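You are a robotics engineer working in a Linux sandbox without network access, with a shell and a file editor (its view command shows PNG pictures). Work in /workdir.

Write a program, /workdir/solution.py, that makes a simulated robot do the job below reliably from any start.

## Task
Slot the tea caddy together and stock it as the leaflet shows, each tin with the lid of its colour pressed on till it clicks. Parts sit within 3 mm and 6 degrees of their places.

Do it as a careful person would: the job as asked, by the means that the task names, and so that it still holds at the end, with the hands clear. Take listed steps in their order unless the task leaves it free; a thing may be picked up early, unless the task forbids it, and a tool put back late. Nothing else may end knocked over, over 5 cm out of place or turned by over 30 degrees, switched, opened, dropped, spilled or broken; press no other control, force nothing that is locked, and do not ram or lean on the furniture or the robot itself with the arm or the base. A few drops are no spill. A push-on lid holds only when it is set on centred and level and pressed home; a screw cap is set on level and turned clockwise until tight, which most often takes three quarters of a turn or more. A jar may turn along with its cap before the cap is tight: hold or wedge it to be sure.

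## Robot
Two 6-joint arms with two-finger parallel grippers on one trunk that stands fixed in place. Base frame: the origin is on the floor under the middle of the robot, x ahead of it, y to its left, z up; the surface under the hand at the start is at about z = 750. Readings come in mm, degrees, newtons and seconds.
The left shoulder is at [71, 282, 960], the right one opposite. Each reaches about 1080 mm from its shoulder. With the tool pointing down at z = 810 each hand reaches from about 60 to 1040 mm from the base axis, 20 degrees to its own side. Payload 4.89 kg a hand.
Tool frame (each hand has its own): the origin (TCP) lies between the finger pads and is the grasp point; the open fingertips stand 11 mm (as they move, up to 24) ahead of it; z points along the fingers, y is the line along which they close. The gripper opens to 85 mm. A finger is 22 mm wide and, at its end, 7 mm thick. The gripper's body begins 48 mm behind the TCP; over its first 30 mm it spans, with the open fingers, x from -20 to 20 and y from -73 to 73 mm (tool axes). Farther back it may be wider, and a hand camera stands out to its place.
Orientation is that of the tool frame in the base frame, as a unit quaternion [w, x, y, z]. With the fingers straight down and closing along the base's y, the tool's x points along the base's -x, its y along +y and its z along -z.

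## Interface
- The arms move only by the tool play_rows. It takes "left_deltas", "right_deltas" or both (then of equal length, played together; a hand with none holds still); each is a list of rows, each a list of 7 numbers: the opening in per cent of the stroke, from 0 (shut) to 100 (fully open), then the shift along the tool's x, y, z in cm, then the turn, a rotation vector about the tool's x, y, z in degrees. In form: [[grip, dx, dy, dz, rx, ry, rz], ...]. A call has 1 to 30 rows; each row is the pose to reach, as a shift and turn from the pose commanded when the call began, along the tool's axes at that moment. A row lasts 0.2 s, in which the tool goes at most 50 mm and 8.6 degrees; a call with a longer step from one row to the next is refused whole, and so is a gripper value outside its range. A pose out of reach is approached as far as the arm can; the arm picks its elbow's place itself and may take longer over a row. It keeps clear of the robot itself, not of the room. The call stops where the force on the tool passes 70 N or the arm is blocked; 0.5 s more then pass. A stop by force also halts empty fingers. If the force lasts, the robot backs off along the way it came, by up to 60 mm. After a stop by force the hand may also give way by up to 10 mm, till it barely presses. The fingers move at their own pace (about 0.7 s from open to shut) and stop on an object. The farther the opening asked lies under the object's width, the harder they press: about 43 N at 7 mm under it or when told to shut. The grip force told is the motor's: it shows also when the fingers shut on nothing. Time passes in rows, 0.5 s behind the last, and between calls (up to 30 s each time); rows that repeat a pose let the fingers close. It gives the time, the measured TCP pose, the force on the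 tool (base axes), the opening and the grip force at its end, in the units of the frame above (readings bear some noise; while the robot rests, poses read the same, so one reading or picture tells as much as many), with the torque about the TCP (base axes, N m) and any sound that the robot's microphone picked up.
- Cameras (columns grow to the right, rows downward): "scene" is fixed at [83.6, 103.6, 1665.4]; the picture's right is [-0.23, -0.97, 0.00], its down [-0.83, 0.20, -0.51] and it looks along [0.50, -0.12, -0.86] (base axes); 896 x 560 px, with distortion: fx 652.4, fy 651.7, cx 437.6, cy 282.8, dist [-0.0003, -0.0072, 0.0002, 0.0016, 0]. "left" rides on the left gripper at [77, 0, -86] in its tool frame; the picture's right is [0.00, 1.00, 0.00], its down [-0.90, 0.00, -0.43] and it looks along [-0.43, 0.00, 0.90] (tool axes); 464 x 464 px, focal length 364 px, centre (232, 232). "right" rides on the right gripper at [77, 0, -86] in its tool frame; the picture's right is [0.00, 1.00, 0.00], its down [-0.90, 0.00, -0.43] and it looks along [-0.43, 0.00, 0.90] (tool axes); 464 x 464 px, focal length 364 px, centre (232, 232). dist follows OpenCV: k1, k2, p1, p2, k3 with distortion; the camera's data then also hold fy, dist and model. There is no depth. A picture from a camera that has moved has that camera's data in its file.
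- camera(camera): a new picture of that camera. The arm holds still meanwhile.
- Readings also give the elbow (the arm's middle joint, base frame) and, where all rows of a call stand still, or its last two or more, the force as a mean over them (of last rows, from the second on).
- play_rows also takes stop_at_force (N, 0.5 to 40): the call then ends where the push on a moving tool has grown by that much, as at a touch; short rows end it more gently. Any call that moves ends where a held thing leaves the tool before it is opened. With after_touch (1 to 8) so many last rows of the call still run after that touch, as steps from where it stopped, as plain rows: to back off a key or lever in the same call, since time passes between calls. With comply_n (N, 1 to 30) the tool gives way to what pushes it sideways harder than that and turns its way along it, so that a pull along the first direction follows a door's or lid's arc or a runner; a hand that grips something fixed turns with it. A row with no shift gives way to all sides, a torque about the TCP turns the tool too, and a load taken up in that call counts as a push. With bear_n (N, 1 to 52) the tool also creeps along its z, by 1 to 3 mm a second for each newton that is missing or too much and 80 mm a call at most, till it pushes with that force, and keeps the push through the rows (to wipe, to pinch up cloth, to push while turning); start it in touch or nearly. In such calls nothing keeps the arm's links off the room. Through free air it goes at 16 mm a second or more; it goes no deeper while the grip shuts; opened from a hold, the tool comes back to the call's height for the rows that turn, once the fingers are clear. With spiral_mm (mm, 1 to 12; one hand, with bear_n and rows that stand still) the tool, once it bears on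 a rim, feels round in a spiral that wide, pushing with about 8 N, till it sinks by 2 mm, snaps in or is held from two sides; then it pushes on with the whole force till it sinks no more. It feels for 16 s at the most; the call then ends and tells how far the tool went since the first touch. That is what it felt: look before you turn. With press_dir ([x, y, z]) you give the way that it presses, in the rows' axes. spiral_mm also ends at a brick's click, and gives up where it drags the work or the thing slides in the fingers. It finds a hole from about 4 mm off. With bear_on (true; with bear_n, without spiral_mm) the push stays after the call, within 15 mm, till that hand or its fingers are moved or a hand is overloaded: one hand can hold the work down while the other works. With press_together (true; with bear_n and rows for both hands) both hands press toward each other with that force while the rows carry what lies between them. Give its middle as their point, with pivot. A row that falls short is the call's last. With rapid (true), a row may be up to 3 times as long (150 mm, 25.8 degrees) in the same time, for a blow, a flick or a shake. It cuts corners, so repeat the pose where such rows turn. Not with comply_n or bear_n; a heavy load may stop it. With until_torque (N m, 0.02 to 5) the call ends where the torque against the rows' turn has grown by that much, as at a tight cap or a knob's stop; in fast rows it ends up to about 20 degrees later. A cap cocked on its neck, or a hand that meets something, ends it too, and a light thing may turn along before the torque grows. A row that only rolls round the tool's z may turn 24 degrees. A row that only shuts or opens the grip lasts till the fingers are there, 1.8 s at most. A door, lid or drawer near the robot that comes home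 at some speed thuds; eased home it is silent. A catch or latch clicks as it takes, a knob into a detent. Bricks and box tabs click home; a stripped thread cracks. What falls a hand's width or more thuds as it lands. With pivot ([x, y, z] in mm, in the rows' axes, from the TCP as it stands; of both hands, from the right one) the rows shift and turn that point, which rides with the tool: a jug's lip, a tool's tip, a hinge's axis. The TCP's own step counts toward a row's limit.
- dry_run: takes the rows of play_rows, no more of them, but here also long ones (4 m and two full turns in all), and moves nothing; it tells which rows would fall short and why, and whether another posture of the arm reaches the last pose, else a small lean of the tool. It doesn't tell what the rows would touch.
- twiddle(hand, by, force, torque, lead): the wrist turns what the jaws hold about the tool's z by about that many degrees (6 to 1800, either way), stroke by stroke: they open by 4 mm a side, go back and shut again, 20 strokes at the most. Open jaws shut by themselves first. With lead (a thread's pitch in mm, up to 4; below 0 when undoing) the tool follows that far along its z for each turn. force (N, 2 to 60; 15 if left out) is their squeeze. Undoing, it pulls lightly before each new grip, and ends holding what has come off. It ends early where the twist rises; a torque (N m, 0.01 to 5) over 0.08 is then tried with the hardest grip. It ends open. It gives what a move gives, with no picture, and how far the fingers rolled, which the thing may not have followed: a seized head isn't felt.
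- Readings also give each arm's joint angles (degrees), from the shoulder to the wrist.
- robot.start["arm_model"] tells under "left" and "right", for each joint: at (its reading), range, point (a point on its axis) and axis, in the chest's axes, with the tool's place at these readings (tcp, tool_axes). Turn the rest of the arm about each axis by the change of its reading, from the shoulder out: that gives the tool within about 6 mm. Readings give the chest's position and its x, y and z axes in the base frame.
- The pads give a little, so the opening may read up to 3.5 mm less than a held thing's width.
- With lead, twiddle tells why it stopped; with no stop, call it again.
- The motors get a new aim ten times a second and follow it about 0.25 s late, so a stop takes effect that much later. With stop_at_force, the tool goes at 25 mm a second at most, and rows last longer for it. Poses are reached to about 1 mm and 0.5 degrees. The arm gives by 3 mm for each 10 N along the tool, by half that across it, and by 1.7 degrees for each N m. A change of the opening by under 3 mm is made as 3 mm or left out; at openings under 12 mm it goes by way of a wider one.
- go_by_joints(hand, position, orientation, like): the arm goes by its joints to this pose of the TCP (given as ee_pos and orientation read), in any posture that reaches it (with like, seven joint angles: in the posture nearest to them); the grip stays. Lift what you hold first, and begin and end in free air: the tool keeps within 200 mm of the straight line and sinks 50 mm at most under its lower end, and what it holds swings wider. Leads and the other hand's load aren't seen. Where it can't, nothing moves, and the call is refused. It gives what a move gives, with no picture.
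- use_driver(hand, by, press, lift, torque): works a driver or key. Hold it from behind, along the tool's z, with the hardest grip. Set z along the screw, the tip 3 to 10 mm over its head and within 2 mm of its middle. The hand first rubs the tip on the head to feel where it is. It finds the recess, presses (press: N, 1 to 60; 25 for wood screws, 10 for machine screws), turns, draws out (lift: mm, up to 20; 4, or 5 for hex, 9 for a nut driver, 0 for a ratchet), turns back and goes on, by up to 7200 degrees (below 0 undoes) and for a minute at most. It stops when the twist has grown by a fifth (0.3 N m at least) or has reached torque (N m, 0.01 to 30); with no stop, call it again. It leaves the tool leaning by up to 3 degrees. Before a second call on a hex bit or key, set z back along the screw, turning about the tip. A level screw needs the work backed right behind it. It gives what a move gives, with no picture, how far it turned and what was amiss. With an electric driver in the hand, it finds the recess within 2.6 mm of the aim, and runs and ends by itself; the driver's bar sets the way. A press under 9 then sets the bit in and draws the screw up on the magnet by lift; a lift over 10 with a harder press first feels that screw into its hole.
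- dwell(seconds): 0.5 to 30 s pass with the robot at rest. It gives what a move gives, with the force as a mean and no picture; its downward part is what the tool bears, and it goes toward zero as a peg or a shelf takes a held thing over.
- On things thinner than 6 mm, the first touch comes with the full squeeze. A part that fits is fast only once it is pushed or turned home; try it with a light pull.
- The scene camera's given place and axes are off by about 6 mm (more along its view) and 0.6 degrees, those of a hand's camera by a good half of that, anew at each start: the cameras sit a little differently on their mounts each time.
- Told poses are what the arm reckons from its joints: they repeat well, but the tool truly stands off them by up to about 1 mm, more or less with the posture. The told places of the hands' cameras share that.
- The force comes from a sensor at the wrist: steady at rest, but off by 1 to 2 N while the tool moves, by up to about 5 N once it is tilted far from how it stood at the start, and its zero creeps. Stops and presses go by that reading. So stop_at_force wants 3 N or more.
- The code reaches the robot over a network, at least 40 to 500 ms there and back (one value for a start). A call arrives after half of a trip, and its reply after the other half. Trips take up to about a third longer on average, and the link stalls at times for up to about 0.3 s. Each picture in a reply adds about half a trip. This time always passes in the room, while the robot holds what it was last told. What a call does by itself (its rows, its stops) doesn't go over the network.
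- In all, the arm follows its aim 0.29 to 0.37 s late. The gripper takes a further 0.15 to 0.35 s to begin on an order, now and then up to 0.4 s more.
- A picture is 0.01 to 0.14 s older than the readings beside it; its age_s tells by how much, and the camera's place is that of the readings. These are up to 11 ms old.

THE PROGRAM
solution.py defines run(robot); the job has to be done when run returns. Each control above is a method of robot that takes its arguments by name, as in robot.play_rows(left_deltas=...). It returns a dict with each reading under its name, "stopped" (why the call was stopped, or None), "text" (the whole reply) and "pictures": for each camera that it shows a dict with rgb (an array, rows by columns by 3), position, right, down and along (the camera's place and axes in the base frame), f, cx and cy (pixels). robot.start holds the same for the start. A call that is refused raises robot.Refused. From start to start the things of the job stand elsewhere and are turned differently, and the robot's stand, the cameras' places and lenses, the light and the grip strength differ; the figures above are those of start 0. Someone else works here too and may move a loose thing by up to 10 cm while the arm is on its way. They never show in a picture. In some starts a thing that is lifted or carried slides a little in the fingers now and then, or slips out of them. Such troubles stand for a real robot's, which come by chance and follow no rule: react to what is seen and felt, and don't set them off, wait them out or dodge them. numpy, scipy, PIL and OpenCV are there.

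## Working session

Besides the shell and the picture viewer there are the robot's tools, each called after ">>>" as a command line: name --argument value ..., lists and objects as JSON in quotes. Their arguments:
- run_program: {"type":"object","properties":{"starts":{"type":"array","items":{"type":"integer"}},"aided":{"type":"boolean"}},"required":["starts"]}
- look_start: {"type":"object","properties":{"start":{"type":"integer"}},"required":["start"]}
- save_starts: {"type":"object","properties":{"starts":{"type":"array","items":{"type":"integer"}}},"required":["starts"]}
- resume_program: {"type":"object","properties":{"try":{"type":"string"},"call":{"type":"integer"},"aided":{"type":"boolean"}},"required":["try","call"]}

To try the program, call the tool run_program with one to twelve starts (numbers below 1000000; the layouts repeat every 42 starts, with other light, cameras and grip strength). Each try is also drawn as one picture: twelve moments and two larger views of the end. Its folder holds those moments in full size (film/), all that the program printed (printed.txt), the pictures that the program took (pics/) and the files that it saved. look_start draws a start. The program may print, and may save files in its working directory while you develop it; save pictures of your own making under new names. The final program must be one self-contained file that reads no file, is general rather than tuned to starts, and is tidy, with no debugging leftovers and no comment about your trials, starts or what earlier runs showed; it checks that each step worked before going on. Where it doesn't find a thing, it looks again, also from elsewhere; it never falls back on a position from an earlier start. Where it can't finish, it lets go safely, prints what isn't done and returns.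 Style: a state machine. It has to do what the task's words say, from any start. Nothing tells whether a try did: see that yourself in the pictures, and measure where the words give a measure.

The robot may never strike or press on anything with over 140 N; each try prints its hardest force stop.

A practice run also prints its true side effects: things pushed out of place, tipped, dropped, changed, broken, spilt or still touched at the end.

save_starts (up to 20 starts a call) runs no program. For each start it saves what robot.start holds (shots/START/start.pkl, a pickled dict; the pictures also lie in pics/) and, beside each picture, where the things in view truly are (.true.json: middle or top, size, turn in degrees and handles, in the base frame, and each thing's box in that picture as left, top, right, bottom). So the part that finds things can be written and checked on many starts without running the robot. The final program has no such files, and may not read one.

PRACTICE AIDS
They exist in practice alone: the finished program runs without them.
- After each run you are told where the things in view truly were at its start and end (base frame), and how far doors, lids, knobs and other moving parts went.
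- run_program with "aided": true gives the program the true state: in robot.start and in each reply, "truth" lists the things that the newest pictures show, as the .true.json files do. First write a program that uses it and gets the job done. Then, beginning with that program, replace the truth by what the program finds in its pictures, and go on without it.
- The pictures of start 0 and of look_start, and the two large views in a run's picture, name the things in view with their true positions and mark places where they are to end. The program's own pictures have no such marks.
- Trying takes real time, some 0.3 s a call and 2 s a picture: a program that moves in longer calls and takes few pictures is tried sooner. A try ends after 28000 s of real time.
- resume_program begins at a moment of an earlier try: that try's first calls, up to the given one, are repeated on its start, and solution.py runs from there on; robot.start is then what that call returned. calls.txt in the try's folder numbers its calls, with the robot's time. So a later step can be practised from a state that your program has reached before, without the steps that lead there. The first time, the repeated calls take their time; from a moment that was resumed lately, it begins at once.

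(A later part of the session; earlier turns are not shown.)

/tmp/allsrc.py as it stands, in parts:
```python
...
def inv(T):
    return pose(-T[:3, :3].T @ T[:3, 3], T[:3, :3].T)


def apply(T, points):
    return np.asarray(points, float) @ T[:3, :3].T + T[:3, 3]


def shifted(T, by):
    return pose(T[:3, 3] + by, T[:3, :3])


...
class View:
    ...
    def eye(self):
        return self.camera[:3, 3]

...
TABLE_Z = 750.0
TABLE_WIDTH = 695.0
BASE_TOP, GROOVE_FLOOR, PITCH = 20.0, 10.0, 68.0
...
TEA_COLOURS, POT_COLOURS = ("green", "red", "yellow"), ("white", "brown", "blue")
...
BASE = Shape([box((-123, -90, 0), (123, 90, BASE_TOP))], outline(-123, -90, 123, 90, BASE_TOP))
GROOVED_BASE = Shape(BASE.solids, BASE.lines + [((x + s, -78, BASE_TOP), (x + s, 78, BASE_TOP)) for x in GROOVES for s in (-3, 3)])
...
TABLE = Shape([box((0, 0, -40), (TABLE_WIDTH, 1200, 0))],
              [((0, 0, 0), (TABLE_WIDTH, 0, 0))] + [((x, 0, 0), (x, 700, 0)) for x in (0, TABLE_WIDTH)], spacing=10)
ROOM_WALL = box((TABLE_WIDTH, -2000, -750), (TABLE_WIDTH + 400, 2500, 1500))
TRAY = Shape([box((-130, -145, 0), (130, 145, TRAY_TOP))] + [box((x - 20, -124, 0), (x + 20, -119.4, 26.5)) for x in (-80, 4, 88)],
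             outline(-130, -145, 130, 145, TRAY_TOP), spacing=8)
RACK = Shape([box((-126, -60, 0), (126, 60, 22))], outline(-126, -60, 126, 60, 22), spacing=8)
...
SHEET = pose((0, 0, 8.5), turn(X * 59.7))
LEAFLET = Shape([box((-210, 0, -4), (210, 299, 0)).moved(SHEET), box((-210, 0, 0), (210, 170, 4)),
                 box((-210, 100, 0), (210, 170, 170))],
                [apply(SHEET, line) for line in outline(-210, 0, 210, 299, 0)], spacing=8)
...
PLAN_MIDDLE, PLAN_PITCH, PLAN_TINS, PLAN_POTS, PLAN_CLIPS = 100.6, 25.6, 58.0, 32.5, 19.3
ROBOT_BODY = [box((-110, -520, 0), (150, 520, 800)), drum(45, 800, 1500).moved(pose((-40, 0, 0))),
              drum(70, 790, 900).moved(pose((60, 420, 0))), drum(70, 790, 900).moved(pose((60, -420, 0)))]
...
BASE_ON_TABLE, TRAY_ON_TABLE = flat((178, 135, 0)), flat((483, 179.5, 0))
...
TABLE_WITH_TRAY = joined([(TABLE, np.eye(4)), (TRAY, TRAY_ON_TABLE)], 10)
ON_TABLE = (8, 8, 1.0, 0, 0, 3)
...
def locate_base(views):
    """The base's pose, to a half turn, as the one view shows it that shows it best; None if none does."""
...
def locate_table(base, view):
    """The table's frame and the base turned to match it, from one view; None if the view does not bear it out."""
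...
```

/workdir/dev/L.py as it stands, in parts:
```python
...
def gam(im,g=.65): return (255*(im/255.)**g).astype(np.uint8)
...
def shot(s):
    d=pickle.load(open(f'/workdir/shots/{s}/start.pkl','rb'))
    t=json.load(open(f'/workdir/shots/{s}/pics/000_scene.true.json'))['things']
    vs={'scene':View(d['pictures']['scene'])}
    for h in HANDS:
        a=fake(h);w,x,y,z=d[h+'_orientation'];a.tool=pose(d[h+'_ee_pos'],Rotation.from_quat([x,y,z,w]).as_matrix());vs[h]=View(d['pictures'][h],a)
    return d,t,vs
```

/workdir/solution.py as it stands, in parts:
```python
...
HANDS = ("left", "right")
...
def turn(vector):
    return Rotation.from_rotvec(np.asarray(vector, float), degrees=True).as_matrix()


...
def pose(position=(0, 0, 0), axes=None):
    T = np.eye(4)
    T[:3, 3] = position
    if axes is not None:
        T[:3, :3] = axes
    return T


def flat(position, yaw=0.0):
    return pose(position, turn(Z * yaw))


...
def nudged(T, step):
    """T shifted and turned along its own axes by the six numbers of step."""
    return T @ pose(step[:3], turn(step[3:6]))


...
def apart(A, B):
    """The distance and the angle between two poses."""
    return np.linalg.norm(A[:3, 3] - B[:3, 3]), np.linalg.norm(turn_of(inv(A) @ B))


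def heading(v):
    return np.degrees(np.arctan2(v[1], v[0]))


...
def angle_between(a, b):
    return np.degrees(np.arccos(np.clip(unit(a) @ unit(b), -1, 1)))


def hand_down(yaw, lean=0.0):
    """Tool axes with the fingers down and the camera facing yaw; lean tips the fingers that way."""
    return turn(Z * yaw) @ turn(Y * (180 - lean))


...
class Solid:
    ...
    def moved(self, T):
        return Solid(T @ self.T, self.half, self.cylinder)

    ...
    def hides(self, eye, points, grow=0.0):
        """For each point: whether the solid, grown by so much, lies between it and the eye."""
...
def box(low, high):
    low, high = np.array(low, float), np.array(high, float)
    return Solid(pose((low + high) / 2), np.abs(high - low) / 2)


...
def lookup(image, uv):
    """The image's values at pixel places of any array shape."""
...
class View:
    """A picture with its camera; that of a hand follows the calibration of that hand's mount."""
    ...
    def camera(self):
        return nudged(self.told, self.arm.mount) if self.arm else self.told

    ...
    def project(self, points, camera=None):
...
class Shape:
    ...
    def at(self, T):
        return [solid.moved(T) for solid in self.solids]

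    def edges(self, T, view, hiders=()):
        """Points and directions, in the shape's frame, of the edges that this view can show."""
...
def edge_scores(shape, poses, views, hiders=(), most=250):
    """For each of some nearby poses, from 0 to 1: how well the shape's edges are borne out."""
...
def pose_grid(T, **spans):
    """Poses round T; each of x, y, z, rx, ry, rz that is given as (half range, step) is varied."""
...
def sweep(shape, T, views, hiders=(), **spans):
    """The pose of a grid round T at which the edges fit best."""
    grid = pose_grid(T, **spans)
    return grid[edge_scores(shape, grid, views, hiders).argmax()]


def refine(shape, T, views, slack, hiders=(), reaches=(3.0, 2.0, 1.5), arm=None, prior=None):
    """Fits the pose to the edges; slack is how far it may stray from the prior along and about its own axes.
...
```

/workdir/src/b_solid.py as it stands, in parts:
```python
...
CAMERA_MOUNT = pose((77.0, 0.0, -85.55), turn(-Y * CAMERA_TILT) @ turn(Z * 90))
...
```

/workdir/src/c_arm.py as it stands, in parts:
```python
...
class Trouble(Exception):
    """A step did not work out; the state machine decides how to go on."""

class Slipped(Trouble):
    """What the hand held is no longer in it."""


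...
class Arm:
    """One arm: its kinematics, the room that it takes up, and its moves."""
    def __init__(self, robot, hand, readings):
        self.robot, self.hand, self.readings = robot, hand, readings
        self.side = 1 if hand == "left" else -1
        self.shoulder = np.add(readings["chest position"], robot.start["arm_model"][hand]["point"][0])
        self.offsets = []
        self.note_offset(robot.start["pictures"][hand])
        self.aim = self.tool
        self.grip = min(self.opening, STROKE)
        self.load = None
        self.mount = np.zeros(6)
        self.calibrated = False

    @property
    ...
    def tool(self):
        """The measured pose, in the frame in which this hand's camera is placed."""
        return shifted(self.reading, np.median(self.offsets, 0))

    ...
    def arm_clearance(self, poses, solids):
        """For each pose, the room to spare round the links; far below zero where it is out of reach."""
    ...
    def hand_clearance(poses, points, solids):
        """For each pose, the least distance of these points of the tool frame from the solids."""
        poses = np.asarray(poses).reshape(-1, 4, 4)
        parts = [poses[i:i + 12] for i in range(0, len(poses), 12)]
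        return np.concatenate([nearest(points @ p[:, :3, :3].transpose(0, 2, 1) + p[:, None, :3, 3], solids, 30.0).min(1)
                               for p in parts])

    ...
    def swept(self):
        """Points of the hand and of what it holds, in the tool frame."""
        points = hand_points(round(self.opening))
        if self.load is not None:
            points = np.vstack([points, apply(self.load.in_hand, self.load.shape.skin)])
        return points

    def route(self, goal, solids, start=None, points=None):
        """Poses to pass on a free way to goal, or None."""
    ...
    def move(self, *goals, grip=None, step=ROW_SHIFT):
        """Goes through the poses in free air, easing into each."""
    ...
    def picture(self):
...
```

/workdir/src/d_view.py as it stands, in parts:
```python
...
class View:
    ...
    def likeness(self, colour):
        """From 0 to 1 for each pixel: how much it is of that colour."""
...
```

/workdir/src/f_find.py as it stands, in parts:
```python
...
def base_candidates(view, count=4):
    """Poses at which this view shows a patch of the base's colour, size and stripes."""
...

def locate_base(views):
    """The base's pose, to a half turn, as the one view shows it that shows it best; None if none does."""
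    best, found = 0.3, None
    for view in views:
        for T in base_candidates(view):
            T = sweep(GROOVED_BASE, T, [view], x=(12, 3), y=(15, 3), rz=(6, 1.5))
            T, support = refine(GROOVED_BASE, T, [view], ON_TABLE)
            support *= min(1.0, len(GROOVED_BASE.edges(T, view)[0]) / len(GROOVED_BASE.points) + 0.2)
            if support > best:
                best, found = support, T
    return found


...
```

View /workdir/start0/pics/000_scene.png

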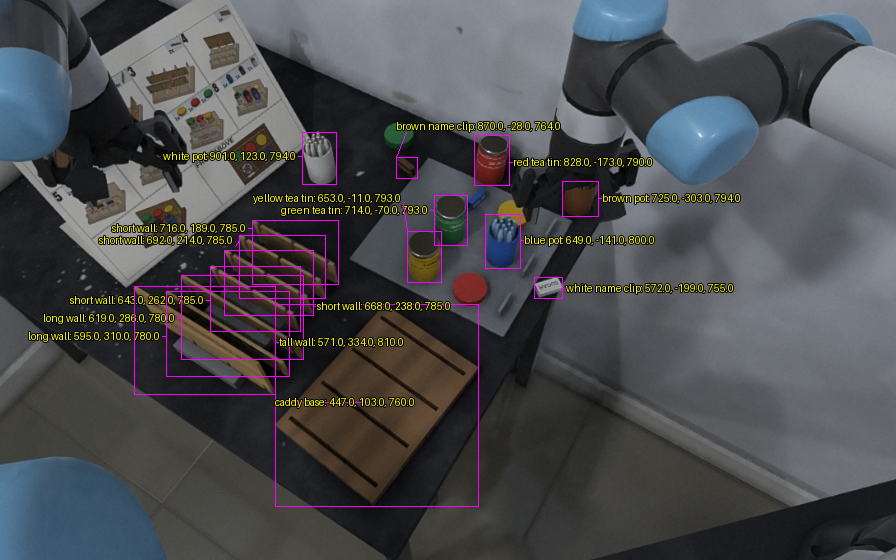

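```bash
cd /workdir; cat dev/t9.py; cat solution.py | tail -60; ls runs; ls runs/009*/ ; cat shots/0/pics/000_scene.true.json | head -c 3500
```

```text
from L import *
for s in range(32):
    d,t,vs=shot(s);t0=time.time()
    B=locate_base(list(vs.values()));b=t[0];g=[o for o in t if 'green' in o['name']][0]
    if B is None: print(s,'no base');continue
    r=locate_table(B,vs['scene'])
    print(s,(B[:2,3]-b['centre'][:2]).round(),round(wrap(heading(B[:3,0])-b['yaw'],180),1),end=' ')
    if r is None: print('no table');continue
    F,B=r;print(round(heading(F[:3,0]),1),apply(inv(F),g['centre'])[:2].round(),'base',apply(inv(F),b['centre'])[:2].round(),'rack',apply(inv(F),t[1]['centre'])[:2].round(),round(refine(TABLE_WITH_TRAY,F,[vs['scene']],(15,15,8,0,0,2))[1],2),round(time.time()-t0,1))


def refine(shape, T, views, slack, hiders=(), reaches=(3.0, 2.0, 1.5), arm=None, prior=None):
    """Fits the pose to the edges; slack is how far it may stray from the prior along and about its own axes.

    With arm, that hand's camera mount is fitted along. Returns the pose and the share of edge points borne out."""
    prior = T if prior is None else prior
    slack = np.r_[np.maximum(slack, 1e-3), [4.0] * 3 + [0.5] * 3 if arm else []]
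    step = np.r_[(inv(prior) @ T)[:3, 3], turn_of(inv(prior) @ T), arm.mount if arm else []]
    support = 0.0
    for reach in reaches:
        T, matches, count = nudged(prior, step), [], 0
        for view in views:
            points, ways = shape.edges(T, view, hiders)
            count += len(points)
            if len(points):
                uv, normal = project_edges(view, T, points, ways)
                offset, weight = view.snap(uv, normal, reach)
                matches.append((view, points, uv + normal * offset[:, None], normal, weight))
        if count < 8:
            return T, 0.0

        def misses(step):
            T = nudged(prior, step)
            return np.concatenate([((view.project(apply(T, points), nudged(view.told, step[6:]) if arm else None) - found)
                                    * normal).sum(1) for view, points, found, normal, _ in matches])

        weights = np.concatenate([match[4] for match in matches])
        miss = misses(step)
        slopes = np.stack([(misses(step + 0.01 * e) - miss) / 0.01 for e in np.eye(len(step))], 1)
        change = np.zeros(len(step))
        for k in range(6):
            w = weights / (1 + ((miss + slopes @ change) / (reach / min(1 + k, 3.5))) ** 2)
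            change = -np.linalg.solve((slopes.T * w) @ slopes + np.diag(slack ** -2.0), (slopes.T * w) @ miss + step / slack ** 2)
        step = step + change
        support = ((np.abs(miss + slopes @ change) < 0.9) & (weights > 0.15)).sum() / max(count, 20)
        if arm:
            arm.mount = step[6:]
    return nudged(prior, step), support

import pickle
U=np.array([.7071,-.7071,0]);V=np.array([.7071,.7071,0])
def run(robot):
    rd=dict(robot.start);L=Arm(robot,'left',rd);R=Arm(robot,'right',rd)
    F=flat(70*U+255*V+750*Z,-45)
    S=[box((0,0,-40),(700,1200,100)).moved(F),box((700,-2000,-750),(900,2000,1500)).moved(F),box((50,520,0),(520,850,270)).moved(F)]
    R.move(pose((300,-480,1100),hand_down(0)))
    log=[]
    def look(target,d,yaw,lean):
        A=hand_down(yaw,lean);T=pose(np.asarray(target)-A@CAMERA_VIEW*d-A@CAMERA_PLACE,A)
        r=L.route(T,S)
        if r is None: print('no route',target,yaw,lean);return
        L.move(*r);rep=robot.camera(camera='left');log.append((rep['pictures']['left'],L.tool,L.opening));print(len(r),np.round(apart(L.tool,T),2),rd['clock'],(list(rep),rep['text']) if len(log)==1 else '')
    for yaw,lean,d in ((-45,-25,300),(-45,10,300),(45,-25,300),(45,5,280),(-135,-25,300),(-135,0,270)):
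        look([447,103,770],d,yaw,lean)
    for t in ([653,-11,800],[901,123,800],[880,-40,760],[610,-70,780]):
        for yaw,lean in((-45,20),(-90,15),(0,15),(-45,-10)):
            look(t,235,yaw,lean)
    look(apply(F,[430,60,20]),250,-45,20);look(apply(F,[430,60,20]),250,45,20)
    pickle.dump(log,open('log.pkl','wb'))
002_start1
004_start0
005_start0
006_start0
007_start0
008_start0
009_start0
calls.txt
film
film.png
log.pkl
pics
printed.txt
solution.py
{"time_s": 0.0, "things": [{"name": "caddy base", "centre": [447.0, 103.0, 760.0], "size": [246.0, 180.0, 20.0], "yaw": -50.0, "tilt": 0, "foot_top_z": [750.0, 770.0], "box": [275, 304, 478, 506]}, {"name": "short wall", "centre": [643.0, 262.0, 785.0], "size": [160.0, 5.0, 54.0], "yaw": 45.0, "tilt": 0, "foot_top_z": [758.0, 812.0], "box": [210, 266, 300, 331]}, {"name": "short wall", "centre": [668.0, 238.0, 785.0], "size": [160.0, 5.0, 54.0], "yaw": 45.0, "tilt": 0, "foot_top_z": [758.0, 812.0], "box": [224, 250, 313, 315]}, {"name": "short wall", "centre": [692.0, 214.0, 785.0], "size": [160.0, 5.0, 54.0], "yaw": 45.0, "tilt": 0, "foot_top_z": [758.0, 812.0], "box": [239, 235, 325, 298]}, {"name": "short wall", "centre": [716.0, 189.0, 785.0], "size": [160.0, 5.0, 54.0], "yaw": 45.0, "tilt": 0, "foot_top_z": [758.0, 812.0], "box": [252, 220, 338, 284]}, {"name": "long wall", "centre": [619.0, 286.0, 780.0], "size": [228.0, 5.0, 44.0], "yaw": 45.0, "tilt": 0, "foot_top_z": [758.0, 802.0], "box": [181, 275, 303, 359]}, {"name": "long wall", "centre": [595.0, 310.0, 780.0], "size": [228.0, 5.0, 44.0], "yaw": 45.0, "tilt": 0, "foot_top_z": [758.0, 802.0], "box": [166, 291, 289, 376]}, {"name": "tall wall", "centre": [571.0, 334.0, 810.0], "size": [228.0, 5.0, 105.0], "yaw": 45.0, "tilt": 0, "foot_top_z": [758.0, 863.0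], "box": [134, 286, 275, 394]}, {"name": "green tea tin", "centre": [714.0, -70.0, 793.0], "size": [52.0, 52.0, 74.0], "yaw": -44.0, "tilt": 0, "foot_top_z": [756.0, 830.0], "box": [434, 195, 467, 245]}, {"name": "red tea tin", "centre": [828.0, -173.0, 790.0], "size": [52.0, 52.0, 74.0], "yaw": -58.0, "tilt": 8, "foot_top_z": [749.0, 831.0], "box": [474, 135, 509, 185]}, {"name": "yellow tea tin", "centre": [653.0, -11.0, 793.0], "size": [52.0, 52.0, 74.0], "yaw": -44.0, "tilt": 0, "foot_top_z": [756.0, 830.0], "box": [407, 231, 441, 282]}, {"name": "white pot", "centre": [901.0, 123.0, 794.0], "size": [50.0, 50.0, 88.0], "yaw": 40.0, "tilt": 0, "foot_top_z": [750.0, 838.0], "box": [302, 132, 336, 184]}, {"name": "white name clip", "centre": [572.0, -199.0, 755.0], "size": [40.0, 11.0, 21.0], "yaw": -84.0, "tilt": 90, "foot_top_z": [750.0, 761.0], "box": [534, 277, 562, 298]}, {"name": "brown pot", "centre": [725.0, -303.0, 794.0], "size": [50.0, 50.0, 88.0], "yaw": -48.0, "tilt": 0, "foot_top_z": [750.0, 838.0], "box": [562, 181, 598, 216]}, {"name": "brown name clip", "centre": [870.0, -28.0, 764.0], "size": [40.0, 11.0, 21.0], "yaw": 27.0, "tilt": 9, "foot_top_z": [750.0, 777.0], "box": [396, 157, 417, 178]}, {"name": "blue pot", "centre": [649.0, -141.0, 800.0], "size": [50.0, 50.0, 88.0], "yaw": 117.0, "tilt": 0, "foot_top_z": [756.0, 844.0], "box": [485, 214, 520, 268]}]}
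```

```bash
cd /workdir/dev; cat grid.py; cat > m.py <<'E'
from L import *
ims=[]
for s in map(int,sys.argv[1:]):
    d,t,vs=shot(s);ims.append(gam(vs['scene'].rgb));print(s,d['left_ee_pos'],d['right_ee_pos'],vs['scene'].eye.round(),vs['scene'].rgb.shape,t[0]['centre'],t[0]['yaw'])
ims=[cv2.resize(i,(700,438)) for i in ims]
Image.fromarray(np.vstack([np.hstack(ims[i:i+2]) for i in range(0,len(ims),2)])).save('o.png')
E
python m.py 2 17 20 22; python - <<'E'
from L import *
for s in range(32):
    d,t,vs=shot(s);print(s,np.round(d['left_ee_pos']),np.round(d['right_ee_pos']),vs['scene'].eye.round(),t[0]['centre'][:2],t[0]['yaw'])
E
```

```text
import sys,glob,numpy as np,cv2
from PIL import Image
def grid(files,out,cols=3,scale=1.0,gain=None,crop=None):
    ims=[]
    for f in files:
        im=np.array(Image.open(f).convert('RGB')) if isinstance(f,str) else f
        if crop: im=im[crop[1]:crop[3],crop[0]:crop[2]]
        if gain: im=(255*(im/255.)**gain).astype(np.uint8)
        im=cv2.resize(im,None,fx=scale,fy=scale,interpolation=cv2.INTER_CUBIC if scale>1 else cv2.INTER_AREA)
        if isinstance(f,str): cv2.putText(im,f.split('/')[-1][:-4],(4,14),0,.5,(255,255,0),1)
        ims.append(im)
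    h=max(i.shape[0] for i in ims);w=max(i.shape[1] for i in ims)
    rows=-(-len(ims)//cols);o=np.zeros((rows*h,min(cols,len(ims))*w,3),np.uint8)
    for k,i in enumerate(ims): o[k//cols*h:k//cols*h+i.shape[0],k%cols*w:k%cols*w+i.shape[1]]=i
    Image.fromarray(o).save(out)
if __name__=='__main__':
    run=sys.argv[1];cols=int(sys.argv[2]);sc=float(sys.argv[3])
    d=glob.glob(f'/workdir/runs/{int(run):03d}_*')[0]
    fs=[f for n in sys.argv[4:] for f in sorted(glob.glob(f'{d}/pics/{int(n):03d}_*.png'))]
    grid(fs,'/workdir/dev/o.png',cols,sc,0.75)
2 [690.0, 403.1, 1009.3] [535.6, -164.7, 1037.9] [-729.  556. 1748.] (560, 896, 3) [448.0, 216.0, 760.0] -45.0
17 [581.0, 209.1, 1057.6] [537.6, -315.7, 1005.1] [ 139.   42. 1650.] (560, 896, 3) [515.0, -6.0, 760.0] -45.0
20 [553.8, 587.3, 1088.8] [471.7, 53.0, 995.3] [  46. -146. 1552.] (560, 896, 3) [346.0, 359.0, 760.0] -3.0
22 [642.7, 171.4, 1010.6] [579.7, -330.6, 1079.3] [-170. -138. 1775.] (560, 896, 3) [544.0, -50.0, 760.0] -45.0
0 [ 627.  330. 1090.] [ 534. -170. 1022.] [  84.  104. 1665.] [447.0, 103.0] -50.0
1 [ 626.  235. 1001.] [ 581. -243. 1046.] [ 596.  -97. 1805.] [518.0, 65.0] -44.0
2 [ 690.  403. 1009.] [ 536. -165. 1038.] [-729.  556. 1748.] [448.0, 216.0] -45.0
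3 [ 613.  269. 1052.] [ 572. -363. 1080.] [  45.   10. 1599.] [480.0, 70.0] -37.0
4 [525. 197. 995.] [ 528. -190. 1086.] [ -86.  -91. 1466.] [474.0, 92.0] -45.0
5 [ 578.  293. 1025.] [ 603. -248. 1006.] [ 188.  -17. 1611.] [500.0, 87.0] -42.0
6 [ 654.  336. 1092.] [ 682. -323. 1072.] [ 143.   51. 1628.] [562.0, 71.0] -47.0
7 [ 550.  107. 1093.] [ 550. -481. 1009.] [  88. -147. 1629.] [494.0, -71.0] -41.0
8 [ 617.  319. 1040.] [ 548. -256. 1022.] [ 601.  -41. 1792.] [452.0, 100.0] -45.0
9 [ 532.  178. 1082.] [ 531. -267. 1011.] [-120.  -78. 1400.] [474.0, 21.0] -45.0
10 [ 603.  329. 1079.] [ 602. -301. 1031.] [ 108.  104. 1610.] [464.0, 105.0] -45.0
11 [ 513.  366. 1016.] [ 546. -129. 1058.] [ 570. -148. 1751.] [452.0, 172.0] -39.0
12 [ 602.  109. 1048.] [ 555. -386.  994.] [ 111.  114. 1544.] [477.0, -41.0] -38.0
13 [ 553.   92. 1097.] [ 552. -331. 1019.] [-118.   72. 1427.] [475.0, 55.0] -49.0
14 [ 525.  197. 1044.] [ 603. -297. 1043.] [ 599. -109. 1817.] [438.0, 94.0] -47.0
15 [ 540.  151. 1083.] [ 603. -398. 1020.] [ -86. -129. 1383.] [442.0, -40.0] -51.0
16 [ 557.  258. 1015.] [ 665. -371. 1031.] [ 123.   -6. 1646.] [504.0, 23.0] -50.0
17 [ 581.  209. 1058.] [ 538. -316. 1005.] [ 139.   42. 1650.] [515.0, -6.0] -45.0
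18 [ 547.  121. 1018.] [ 563. -382. 1028.] [ 368. -494. 2072.] [474.0, 21.0] -45.0
19 [ 552.   96. 1066.] [ 507. -308. 1038.] [ 684. -215. 1827.] [501.0, -3.0] -44.0
20 [ 554.  587. 1089.] [472.  53. 995.] [  46. -146. 1552.] [346.0, 359.0] -3.0
21 [ 608.  211. 1049.] [ 499. -256. 1027.] [ 600. -243. 1761.] [447.0, 95.0] -46.0
22 [ 643.  171. 1011.] [ 580. -331. 1079.] [-170. -138. 1775.] [544.0, -50.0] -45.0
23 [ 531.  180. 1020.] [ 609. -316. 1021.] [ 683. -159. 1814.] [532.0, 40.0] -40.0
24 [ 633.  174. 1060.] [ 503. -314. 1007.] [  66.  179. 1540.] [445.0, 24.0] -47.0
25 [ 552.   98. 1095.] [ 620. -498. 1047.] [-414.  -14. 2136.] [491.0, -47.0] -43.0
26 [ 638.  369. 1034.] [ 517. -216. 1014.] [ 520.  111. 1835.] [514.0, 161.0] -42.0
27 [ 647.  385. 1093.] [ 543. -138. 1031.] [ 639. -194. 1775.] [500.0, 136.0] -49.0
28 [ 542.  141. 1018.] [ 509. -375. 1047.] [-433.  219. 1545.] [474.0, -50.0] -45.0
29 [ 555.   78. 1041.] [ 633. -428. 1068.] [ 713. -269. 1830.] [510.0, -8.0] -41.0
30 [ 540.  148. 1000.] [ 577. -202. 1029.] [ 570. -183. 1770.] [445.0, 92.0] -49.0
31 [ 676.  361. 1008.] [ 537. -162. 1090.] [ 548. -162. 1807.] [439.0, 135.0] -41.0
```

View /workdir/dev/o.png

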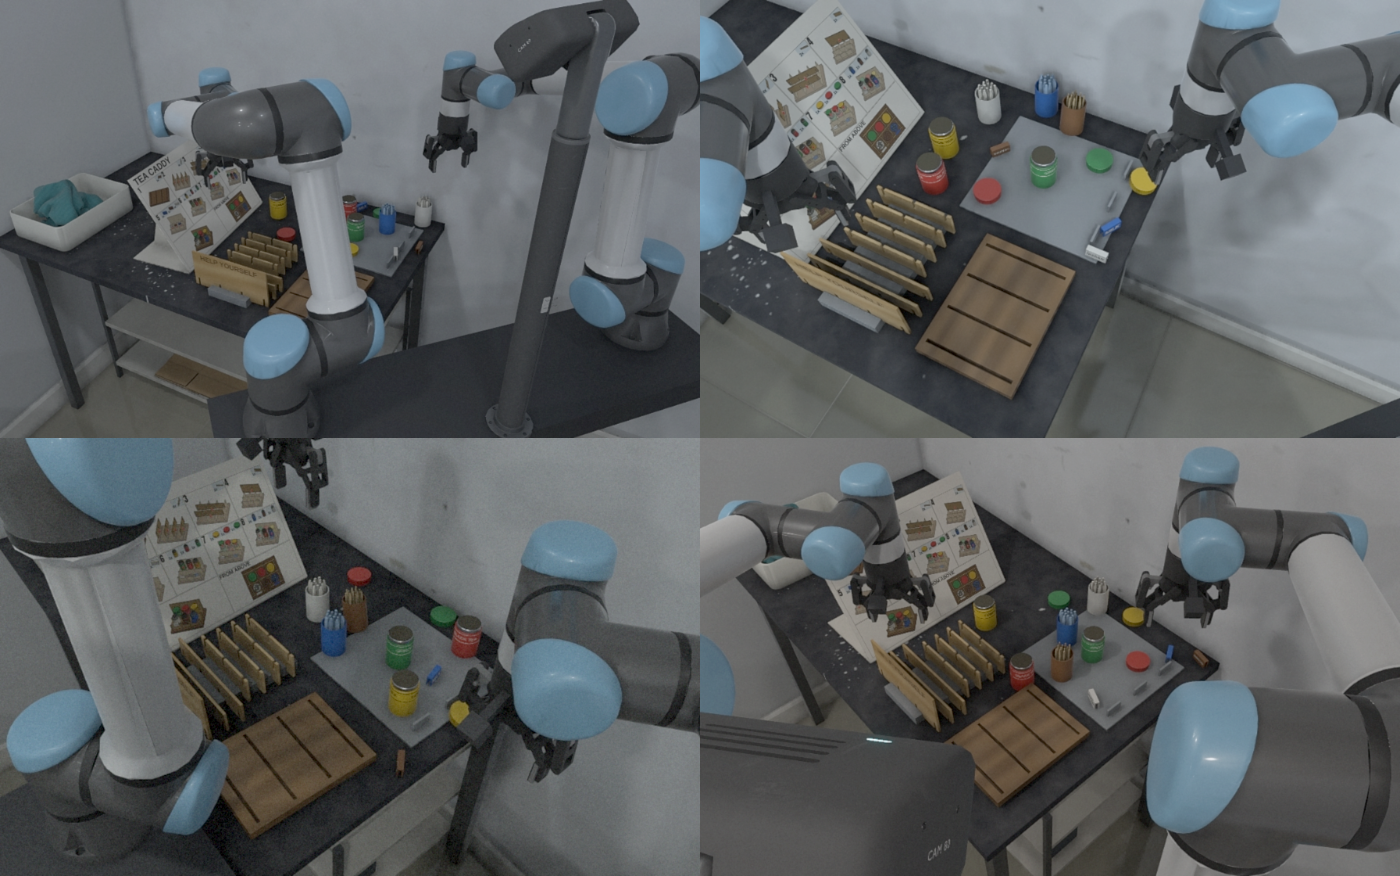

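```bash
cd /workdir/dev; cat > t10.py <<'E'
from L import *
im=np.full((900,900,3),255,np.uint8)
def P(u): return (int(60+u[0]),int(840-u[1]))
cv2.rectangle(im,P((0,0)),P((695,800)),(0,0,0),1);cv2.rectangle(im,P((353,35)),P((613,325)),(150,150,150),1)
names={}
for s in range(32):
    if s in(2,17,20): continue
    d,t,vs=shot(s)
    B=locate_base([vs['scene']]);r=locate_table(B,vs['scene']) if B is not None else None
    if r is None: continue
    F,B=r;b=t[0];F=shifted(F,np.r_[np.array(b['centre'][:2])-B[:2,3],0])
    for o in t:
        u=apply(inv(F),o['centre']);n=o['name'];names[n]=names.get(n,0)+1
        c=(255,0,0) if 'tin' in n else (0,0,255) if 'pot' in n else (0,160,0) if 'clip' in n else (200,150,0) if 'lid' in n else (120,120,120)
        cv2.circle(im,P(u),3,c,-1)
        if 'clip' in n and o['tilt']>20 and o['tilt']<85 or o['tilt']>95: print(s,o)
        if 'clip' in n and o['tilt']>20: cv2.circle(im,P(u),6,c,1)
print(names)
Image.fromarray(im).save('o.png')
E
python t10.py
```

```text
3 {'name': 'white name clip', 'centre': [638.0, -250.0, 758.0], 'size': [40.0, 11.0, 21.0], 'yaw': -10.0, 'tilt': 108, 'foot_top_z': [750.0, 767.0], 'box': [547, 272, 563, 299]}
{'caddy base': 29, 'short wall': 116, 'long wall': 58, 'tall wall': 29, 'green tea tin': 29, 'red tea tin': 29, 'yellow tea tin': 29, 'white pot': 29, 'white name clip': 29, 'brown pot': 29, 'brown name clip': 29, 'blue pot': 29}
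```

View /workdir/dev/o.png

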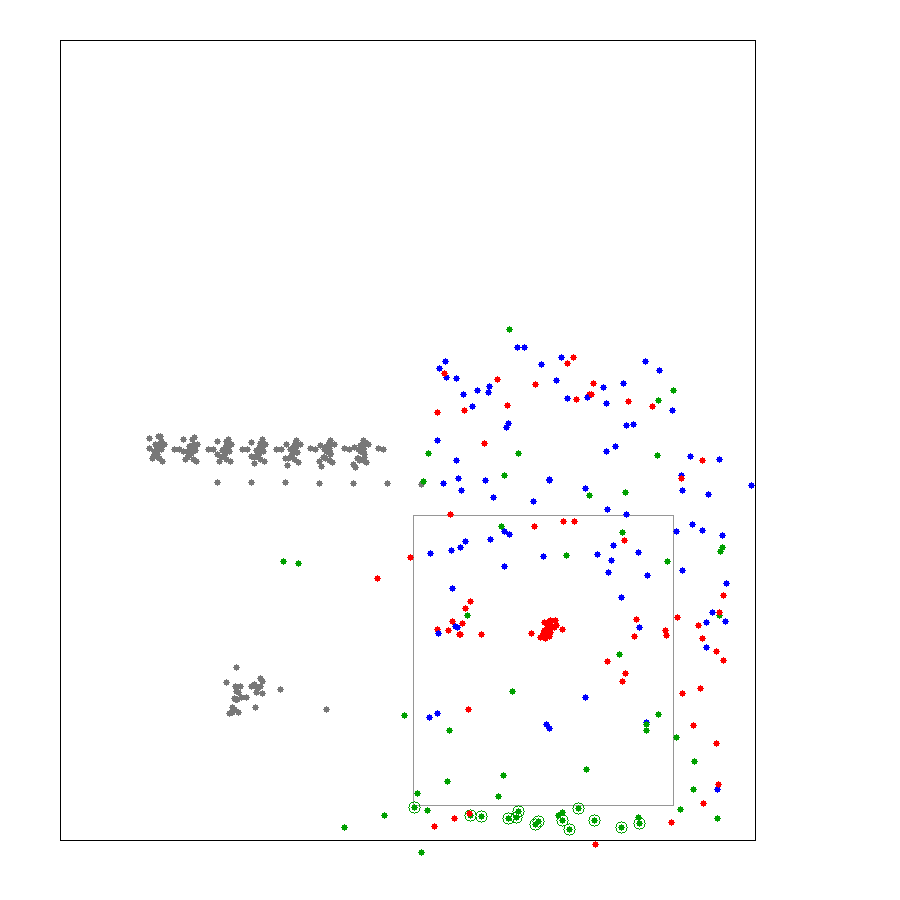

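```bash
cd /workdir; python - <<'E'
import re
s=open('src/f_find.py').read()
i=s.index('def locate_base')
s=s[:i]+'''def locate_base(view):
    """The base's pose as this view shows it, its back turned away from the robot; None if it is not there."""
    best, found = 0.45, None
    for T in base_candidates(view):
        T = sweep(GROOVED_BASE, T, [view], x=(12, 3), y=(15, 3), rz=(6, 1.5))
        T, support = refine(GROOVED_BASE, T, [view], ON_TABLE)
        support *= min(1.0, len(GROOVED_BASE.edges(T, view)[0]) / len(GROOVED_BASE.points) + 0.2)
        if support > best:
            best, found = support, T if T[:2, 1] @ T[:2, 3] > 0 else T @ flat((0, 0, 0), 180)
    return found


def locate_table(base, views):
    """The frame of the table's front left corner; None if the views do not bear it out."""
    grid = base @ pose_grid(np.eye(4), x=(100, 5), y=(70, 5), rz=(12, 1.5)) @ inv(BASE_ON_TABLE)
    T = grid[edge_scores(TABLE_WITH_TRAY, grid, views, BASE.at(base), 5.0).argmax()]
    T, support = refine(TABLE, T, views, (15, 15, 2, 0, 0, 2), BASE.at(base), (6, 4, 2))
    return flat((*T[:2, 3], TABLE_Z), heading(T[:3, 0])) if support > 0.25 else None


def read_leaflet(leaflet, views, hiders):
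    """The colours of the tins, the pots and the clips from left to right, as the plan on the leaflet shows them."""
    def row(height, half_size, colours):
        x, y = np.meshgrid(np.linspace(-1, 1, 5) * half_size[0], np.linspace(-1, 1, 5) * half_size[1])
        shares = np.zeros((3, 3))
        for column, view in itertools.product(range(3), views):
            points = apply(leaflet @ SHEET, np.stack([x + PLAN_MIDDLE + (column - 1) * PLAN_PITCH, y + height, 0 * x], -1))
            points = points.reshape(-1, 3)
            if not any(solid.hides(view.eye, points, 2.0).any() for solid in hiders):
                shares[column] += [lookup(view.likeness(c) * view.clear, view.project(points)).mean() for c in colours]
        orders = sorted(itertools.permutations(range(3)), key=lambda order: -shares[range(3), order].sum())
        lead = shares[range(3), orders[0]].sum() - shares[range(3), orders[1]].sum()
        return [colours[i] for i in orders[0]] if lead > 0.25 else None

    return row(PLAN_TINS, (5, 5), TEA_COLOURS), row(PLAN_POTS, (8, 5), POT_COLOURS)
'''
open('src/f_find.py','w').write(s)
E
cat > src/h_cell.py <<'E'

# ---------------------------------------------------------------- the robot among its things

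class Thing:
    """A part or a fixture: what it is, where it was last seen and, while it is held, how it sits in the hand."""

    def __init__(self, name, shape, T=None, colour=None):
        self.name, self.shape, self.T, self.colour = name, shape, T, colour
        self.in_hand, self.width = None, None

    @property
    def solids(self):
        return [] if self.T is None else self.shape.at(self.T)


class Cell:
    """Both arms and all that is known of the room round them."""

    def __init__(self, robot):
        self.robot, self.readings = robot, dict(robot.start)
        self.arms = [Arm(robot, hand, self.readings) for hand in HANDS]
        self.left, self.right = self.arms
        self.table = Thing("table", TABLE)
        self.base = Thing("base", BASE)
        self.tray = Thing("tray", TRAY)
        self.rack = Thing("rack", RACK)
        self.leaflet = Thing("leaflet", LEAFLET)
        self.parts = []
        self.unexplored = [box((170, -1500, 0), (1800, 1500, TABLE_Z + 220))]

    def things(self, without=()):
        everything = [self.table, self.base, self.tray, self.rack, self.leaflet] + self.parts
        return [t for t in everything if t.T is not None and t.in_hand is None and t not in without]

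    def hiders(self, without=()):
        return [solid for thing in self.things((self.table, *without)) for solid in thing.solids]

    def other(self, arm):
        return self.right if arm is self.left else self.left

    def room(self, without=()):
        """All that stands still and must not be touched."""
        wall = [] if self.table.T is None else [ROOM_WALL.moved(self.table.T)]
        return ROBOT_BODY + wall + self.unexplored + [solid for thing in self.things(without) for solid in thing.solids]

    def go(self, arm, goal, without=(), grip=None):
        """Takes a free way to goal, parking the other arm first if that is in the way."""
        other = self.other(arm)
        if self.table.T is not None and not other.parked:
            self.park(other)
        way = arm.route(goal, self.room(without) + other.solids())
        if way is None:
            raise NoWay(f"the {arm.hand} arm finds no free way")
        arm.parked = False
        arm.move(*way, grip=grip)

    def park(self, arm):
        """Draws an arm back to its own side, out of the other one's way."""
        room = self.room()
        for bearing, radius in itertools.product((25, 10, 0, -15, -30), (300, 380)):
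            way = turn(Z * arm.side * bearing) @ X
            goal = pose(arm.shoulder * (1, 1, 0) + radius * way + 1120 * Z, hand_down(heading(way)))
            if arm.arm_clearance(goal, room)[0] > 15 and arm.hand_clearance(goal, arm.swept(), room)[0] > 25:
                path = arm.route(goal, room + self.other(arm).solids())
                if path:
                    arm.move(*path)
                    break
        arm.parked = True

    def vantages(self, arm, target, distance, without=(), leans=(-25, -10, 5, 20, 35), unlike=(), spread=30.0,
                 toward=None, size=15.0):
        """Tool poses, the handiest first, from which the hand's camera has the target in clear sight.

        The line of sight differs by about spread from those of the views in unlike and is near the direction toward."""
        mount = nudged(CAMERA_MOUNT, arm.mount)
        poses, costs = [], []
        for yaw, lean, scale, aside in itertools.product(range(0, 360, 15), leans, (1.0, 1.25), (0, 14)):
            axes = hand_down(yaw, lean)
            sight = axes @ turn(Y * aside) @ mount[:3, 2]
            T = pose(target - sight * distance * scale - axes @ mount[:3, 3], axes)
            gap, angle = apart(arm.aim, T)
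            cost = gap / 200 + angle / 45 + 8 * (scale - 1) + aside / 20 + abs(lean) / 60
            cost += sum(max(0, spread - angle_between(sight, target - view.eye)) / 3 for view in unlike)
            costs.append(cost + (0 if toward is None else angle_between(sight, toward) / 3))
            poses.append(T)
        poses, costs = np.array(poses), np.array(costs)
        room, hiders = self.room(), self.hiders(without)
        spare = arm.arm_clearance(poses, room + (self.other(arm).solids() if self.other(arm).parked else []))
        marks = target + size * np.array([X, -X, Y, -Y, 0 * Z])
        for i in np.flatnonzero(spare > 0):
            eye = apply(poses[i], mount[:3, 3])
            costs[i] += 12 * np.any([solid.hides(eye, marks) for solid in hiders] + [marks[:, 0] > np.inf], 0).mean()
        for i in costs.argsort():
            if spare[i] > 0 and arm.hand_clearance(poses[i], arm.swept(), room)[0] > 20:
                yield poses[i]

    def look(self, arm, target, distance, **options):
        """A view of the target from this hand's camera."""
        for T in itertools.islice(self.vantages(arm, np.asarray(target, float), distance, **options), 12):
            try:
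                self.go(arm, T)
                return arm.picture()
            except NoWay:
                continue
        raise NoWay(f"the {arm.hand} hand finds no place to look from")

    def calibrate(self, arm):
        """Fits the camera's mount, and the base's pose with it, to views of the base from several sides."""
        views, middle = [], apply(self.base.T, BASE_TOP * Z)
        for bearing, slant in ((0, 0), (-90, 28), (0, 28), (90, 28), (180, 28)):
            toward = self.base.T[:3, :3] @ turn(Z * bearing) @ turn(-Y * slant) @ -Z
            views.append(self.look(arm, middle, 300, without=[self.base], toward=toward, leans=(-25, 5)))
        T, support = refine(BASE, self.base.T, views, (8, 8, 3, 0.3, 0.3, 3), self.hiders([self.base]), (10, 6, 3, 2, 1.5), arm)
        if support < 0.5:
            raise Trouble(f"the {arm.hand} camera does not bear out the base")
        arm.calibrated = True
        return T, views
E
python - <<'E'
s=open('/workdir/src/c_arm.py').read()
s=s.replace('''class Slipped(Trouble):''','''class NoWay(Trouble):
    """An arm cannot get to where it should."""


class Slipped(Trouble):''')
s=s.replace("        self.calibrated = False\n","        self.calibrated, self.parked = False, False\n")
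open('/workdir/src/c_arm.py','w').write(s)
E
cat > src/z_job.py <<'E'

# ---------------------------------------------------------------- the job

class Job:
    """The state machine: each state is a method that returns the next one."""

    def __init__(self, robot):
        self.cell = Cell(robot)
        self.views = []

    def find_caddy(self):
        cell, arm = self.cell, self.cell.left
        below = arm.tool[:3, 3] * (0.8, 0.5, 0) + TABLE_Z * Z
        hint = locate_base(View(cell.robot.camera(camera="scene")["pictures"]["scene"]))
        places = ([] if hint is None else [hint[:3, 3]]) + [below + (0, y, 0) for y in (0, -200, 200, 400)]
        for place in places:
            views = [cell.look(arm, place, 480, toward=-Z)]
            base = locate_base(views[0])
            if base is None:
                continue
            views.append(cell.look(arm, apply(base, (-40, -20, 0)), 480, toward=-Z, unlike=views, spread=15))
            base, _ = refine(GROOVED_BASE, base, views, ON_TABLE, reaches=(6, 3, 2))
            table = locate_table(base, views)
            if table is not None:
                cell.base.T, cell.table.T, self.views = base, table, views
                cell.unexplored = [box((0, 0, 0), (TABLE_WIDTH, 1200, 120)).moved(table),
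                                   box((0, 490, 0), (TABLE_WIDTH - 130, 1200, 275)).moved(table)]
                return self.calibrate
        raise Trouble("the base is not to be seen")

    def calibrate(self):
        self.cell.base.T, views = self.cell.calibrate(self.cell.left)
        self.views += views
        return self.survey

    def survey(self):
        cell, arm, table = self.cell, self.cell.left, self.cell.table.T
        for u, v, toward in SURVEY:
            self.views.append(cell.look(arm, apply(table, (u, v, 20)), 370, toward=table[:3, :3] @ toward))
        return None


SURVEY = [(400, 70, (0.1, 0, -1)), (570, 90, (0.45, 0, -1)), (570, 300, (0.4, 0.1, -1)), (440, 260, (0, 0, -1)),
          (540, 430, (0.35, 0.45, -1)), (380, 500, (0, 0.7, -1)), (200, 400, (0, 0.1, -1)), (200, 400, (0.5, 0.2, -1))]


def run(robot):
    job = Job(robot)
    state = job.find_caddy
    while state:
        state = state()
E
cat > dev/hook.py <<'E'

# ======== development only
import pickle, time, traceback, os
def _state(self):
    return {k: v for k, v in self.__dict__.items() if k not in ('robot',)}
Arm.__getstate__ = Cell.__getstate__ = _state
View.__getstate__ = lambda self: {**{k: v for k, v in self.__dict__.items() if k not in ('clear', 'smooth', 'hsv')}, 'maps': {}}
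def run(robot):
    job = Job(robot); job.cell.readings.pop('pictures', None)
    state = job.find_caddy
    try:
        while state:
            t0 = time.process_time(); name = state.__name__
            state = state()
            print(name, 'clock', job.cell.readings['clock'], 'cpu', round(time.process_time() - t0, 1))
    except Exception:
        print(traceback.format_exc()[-900:])
    c = job.cell
    print('base', c.base.T[:3, 3].round(1), 'table', c.table.T[:3, 3].round(1), round(heading(c.table.T[:3, 0]), 1), c.left.mount.round(2))
    c.readings.pop('pictures', None)
    pickle.dump(dict(views=[(v.rgb, v.told, v.focal, v.centre, v.opening) for v in job.views], mount=c.left.mount, base=c.base.T, table=c.table.T), open('log.pkl', 'wb'))
E
cat > build.sh <<'E'
#!/bin/sh
# usage: build.sh [hookfile]
cd /workdir; cat src/[a-z]_*.py $1 > solution.py; python -m py_compile solution.py && rm -rf __pycache__
E
chmod +x build.sh; ./build.sh dev/hook.py
```

```text
(no output)
```

>>> run_program --starts '[2,20]'

```text
start 2: the program crashed; ended at 0 s after 1 calls; force stops 0; side effects: none; picture: runs/010_start2/film.png
truly, at the start (base frame, mm): caddy base middle [448.0, 216.0, 760.0], turned -45.0 degrees; short wall middle [608.0, 368.0, 785.0], turned 45.0 degrees; short wall middle [632.0, 344.0, 785.0], turned 45.0 degrees; short wall middle [656.0, 320.0, 785.0], turned 45.0 degrees; short wall middle [680.0, 296.0, 785.0], turned 45.0 degrees; long wall middle [584.0, 392.0, 780.0], turned 45.0 degrees; long wall middle [560.0, 416.0, 780.0], turned 45.0 degrees; tall wall middle [536.0, 440.0, 810.0], turned 45.0 degrees; green tea tin middle [689.0, 39.0, 793.0], turned -45.0 degrees; red tea tin middle [797.0, 25.0, 793.0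], turned 161.0 degrees; yellow tea tin middle [900.0, 226.0, 787.0], turned 110.0 degrees; white pot middle [707.0, -191.0, 794.0], turned 109.0 degrees; white name clip middle [556.0, -35.0, 766.0], turned 158.0 degrees; brown pot middle [721.0, 128.0, 800.0], turned 120.0 degrees; brown name clip middle [572.0, -116.0, 760.0], turned 140.0 degrees; blue pot middle [694.0, -64.0, 800.0], turned 48.0 degrees
truly, at the end (base frame, mm): caddy base middle [448.0, 216.0, 760.0], turned -45.0 degrees; short wall middle [608.0, 368.0, 785.0], turned 45.0 degrees; short wall middle [632.0, 344.0, 785.0], turned 45.0 degrees; short wall middle [656.0, 320.0, 785.0], turned 45.0 degrees; short wall middle [680.0, 296.0, 785.0], turned 45.0 degrees; long wall middle [584.0, 392.0, 780.0], turned 45.0 degrees; long wall middle [560.0, 416.0, 780.0], turned 45.0 degrees; tall wall middle [536.0, 440.0, 810.0], turned 45.0 degrees; green tea tin middle [689.0, 39.0, 793.0], turned -45.0 degrees; red tea tin middle [797.0, 25.0, 793.0], turned 161.0 degrees; yellow tea tin middle [900.0, 226.0, 787.0], turned 110.0 degrees; white pot middle [707.0, -191.0, 794.0], turned 109.0 degrees; white name clip middle [556.0, -35.0, 766.0], turned 158.0 degrees; brown pot middle [721.0, 128.0, 800.0], turned 120.0 degrees; brown name clip middle [572.0, -116.0, 760.0], turned 140.0 degrees; blue pot middle [694.0, -64.0, 800.0], turned 48.0 degrees
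Traceback (most recent call last):
  File "solution.py", line 1050, in run
    state = state()
  File "solution.py", line 1002, in find_caddy
    views = [cell.look(arm, place, 480, toward=-Z)]
             ~~~~~~~~~^^^^^^^^^^^^^^^^^^^^^^^^^^^^
  File "solution.py", line 973, in look
    raise NoWay(f"the {arm.hand} hand finds no place to look from")
<run_path>.NoWay: the left hand finds no place to look from

Traceback (most recent call last):
  File "solution.py", line 1055, in run
    print('base', c.base.T[:3, 3].round(1), 'table', c.table.T[:3, 3].round(1), round(heading(c.table.T[:3, 0]), 1), c.left.mount.round(2))
                  ~~~~~~~~^^^^^^^
TypeError: 'NoneType' object is not subscriptable

start 20: the program crashed; ended at 0 s after 1 calls; force stops 0; side effects: none; picture: runs/010_start20/film.png
truly, at the start (base frame, mm): caddy base middle [346.0, 359.0, 760.0], turned -3.0 degrees; short wall middle [370.0, 590.0, 785.0], turned 90.0 degrees; short wall middle [404.0, 590.0, 785.0], turned 90.0 degrees; short wall middle [438.0, 590.0, 785.0], turned 90.0 degrees; short wall middle [472.0, 590.0, 785.0], turned 90.0 degrees; long wall middle [336.0, 590.0, 780.0], turned 90.0 degrees; long wall middle [302.0, 590.0, 780.0], turned 90.0 degrees; tall wall middle [268.0, 590.0, 810.0], turned 90.0 degrees; green tea tin middle [660.0, 415.0, 793.0], turned 0.0 degrees; red tea tin middle [786.0, 353.0, 793.0], turned -65.0 degrees; yellow tea tin middle [582.0, 322.0, 793.0], turned -135.0 degrees; white pot middle [629.0, 635.0, 794.0], turned -174.0 degrees; white name clip middle [827.0, 230.0, 760.0], turned 155.0 degrees; brown pot middle [666.0, 556.0, 797.0], turned 94.0 degrees; brown name clip middle [489.0, 229.0, 760.0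], turned 43.0 degrees; blue pot middle [583.0, 524.0, 800.0], turned -123.0 degrees
truly, at the end (base frame, mm): caddy base middle [346.0, 359.0, 760.0], turned -3.0 degrees; short wall middle [370.0, 590.0, 785.0], turned 90.0 degrees; short wall middle [404.0, 590.0, 785.0], turned 90.0 degrees; short wall middle [438.0, 590.0, 785.0], turned 90.0 degrees; short wall middle [472.0, 590.0, 785.0], turned 90.0 degrees; long wall middle [336.0, 590.0, 780.0], turned 90.0 degrees; long wall middle [302.0, 590.0, 780.0], turned 90.0 degrees; tall wall middle [268.0, 590.0, 810.0], turned 90.0 degrees; green tea tin middle [660.0, 415.0, 793.0], turned 0.0 degrees; red tea tin middle [786.0, 353.0, 793.0], turned -65.0 degrees; yellow tea tin middle [582.0, 322.0, 793.0], turned -135.0 degrees; white pot middle [629.0, 635.0, 794.0], turned -174.0 degrees; white name clip middle [827.0, 230.0, 760.0], turned 155.0 degrees; brown pot middle [666.0, 556.0, 797.0], turned 94.0 degrees; brown name clip middle [489.0, 229.0, 760.0], turned 43.0 degrees; blue pot middle [583.0, 524.0, 800.0], turned -123.0 degrees
Traceback (most recent call last):
  File "solution.py", line 1050, in run
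    state = state()
  File "solution.py", line 1002, in find_caddy
    views = [cell.look(arm, place, 480, toward=-Z)]
             ~~~~~~~~~^^^^^^^^^^^^^^^^^^^^^^^^^^^^
  File "solution.py", line 973, in look
    raise NoWay(f"the {arm.hand} hand finds no place to look from")
<run_path>.NoWay: the left hand finds no place to look from

Traceback (most recent call last):
  File "solution.py", line 1055, in run
    print('base', c.base.T[:3, 3].round(1), 'table', c.table.T[:3, 3].round(1), round(heading(c.table.T[:3, 0]), 1), c.left.mount.round(2))
                  ~~~~~~~~^^^^^^^
TypeError: 'NoneType' object is not subscriptable
```

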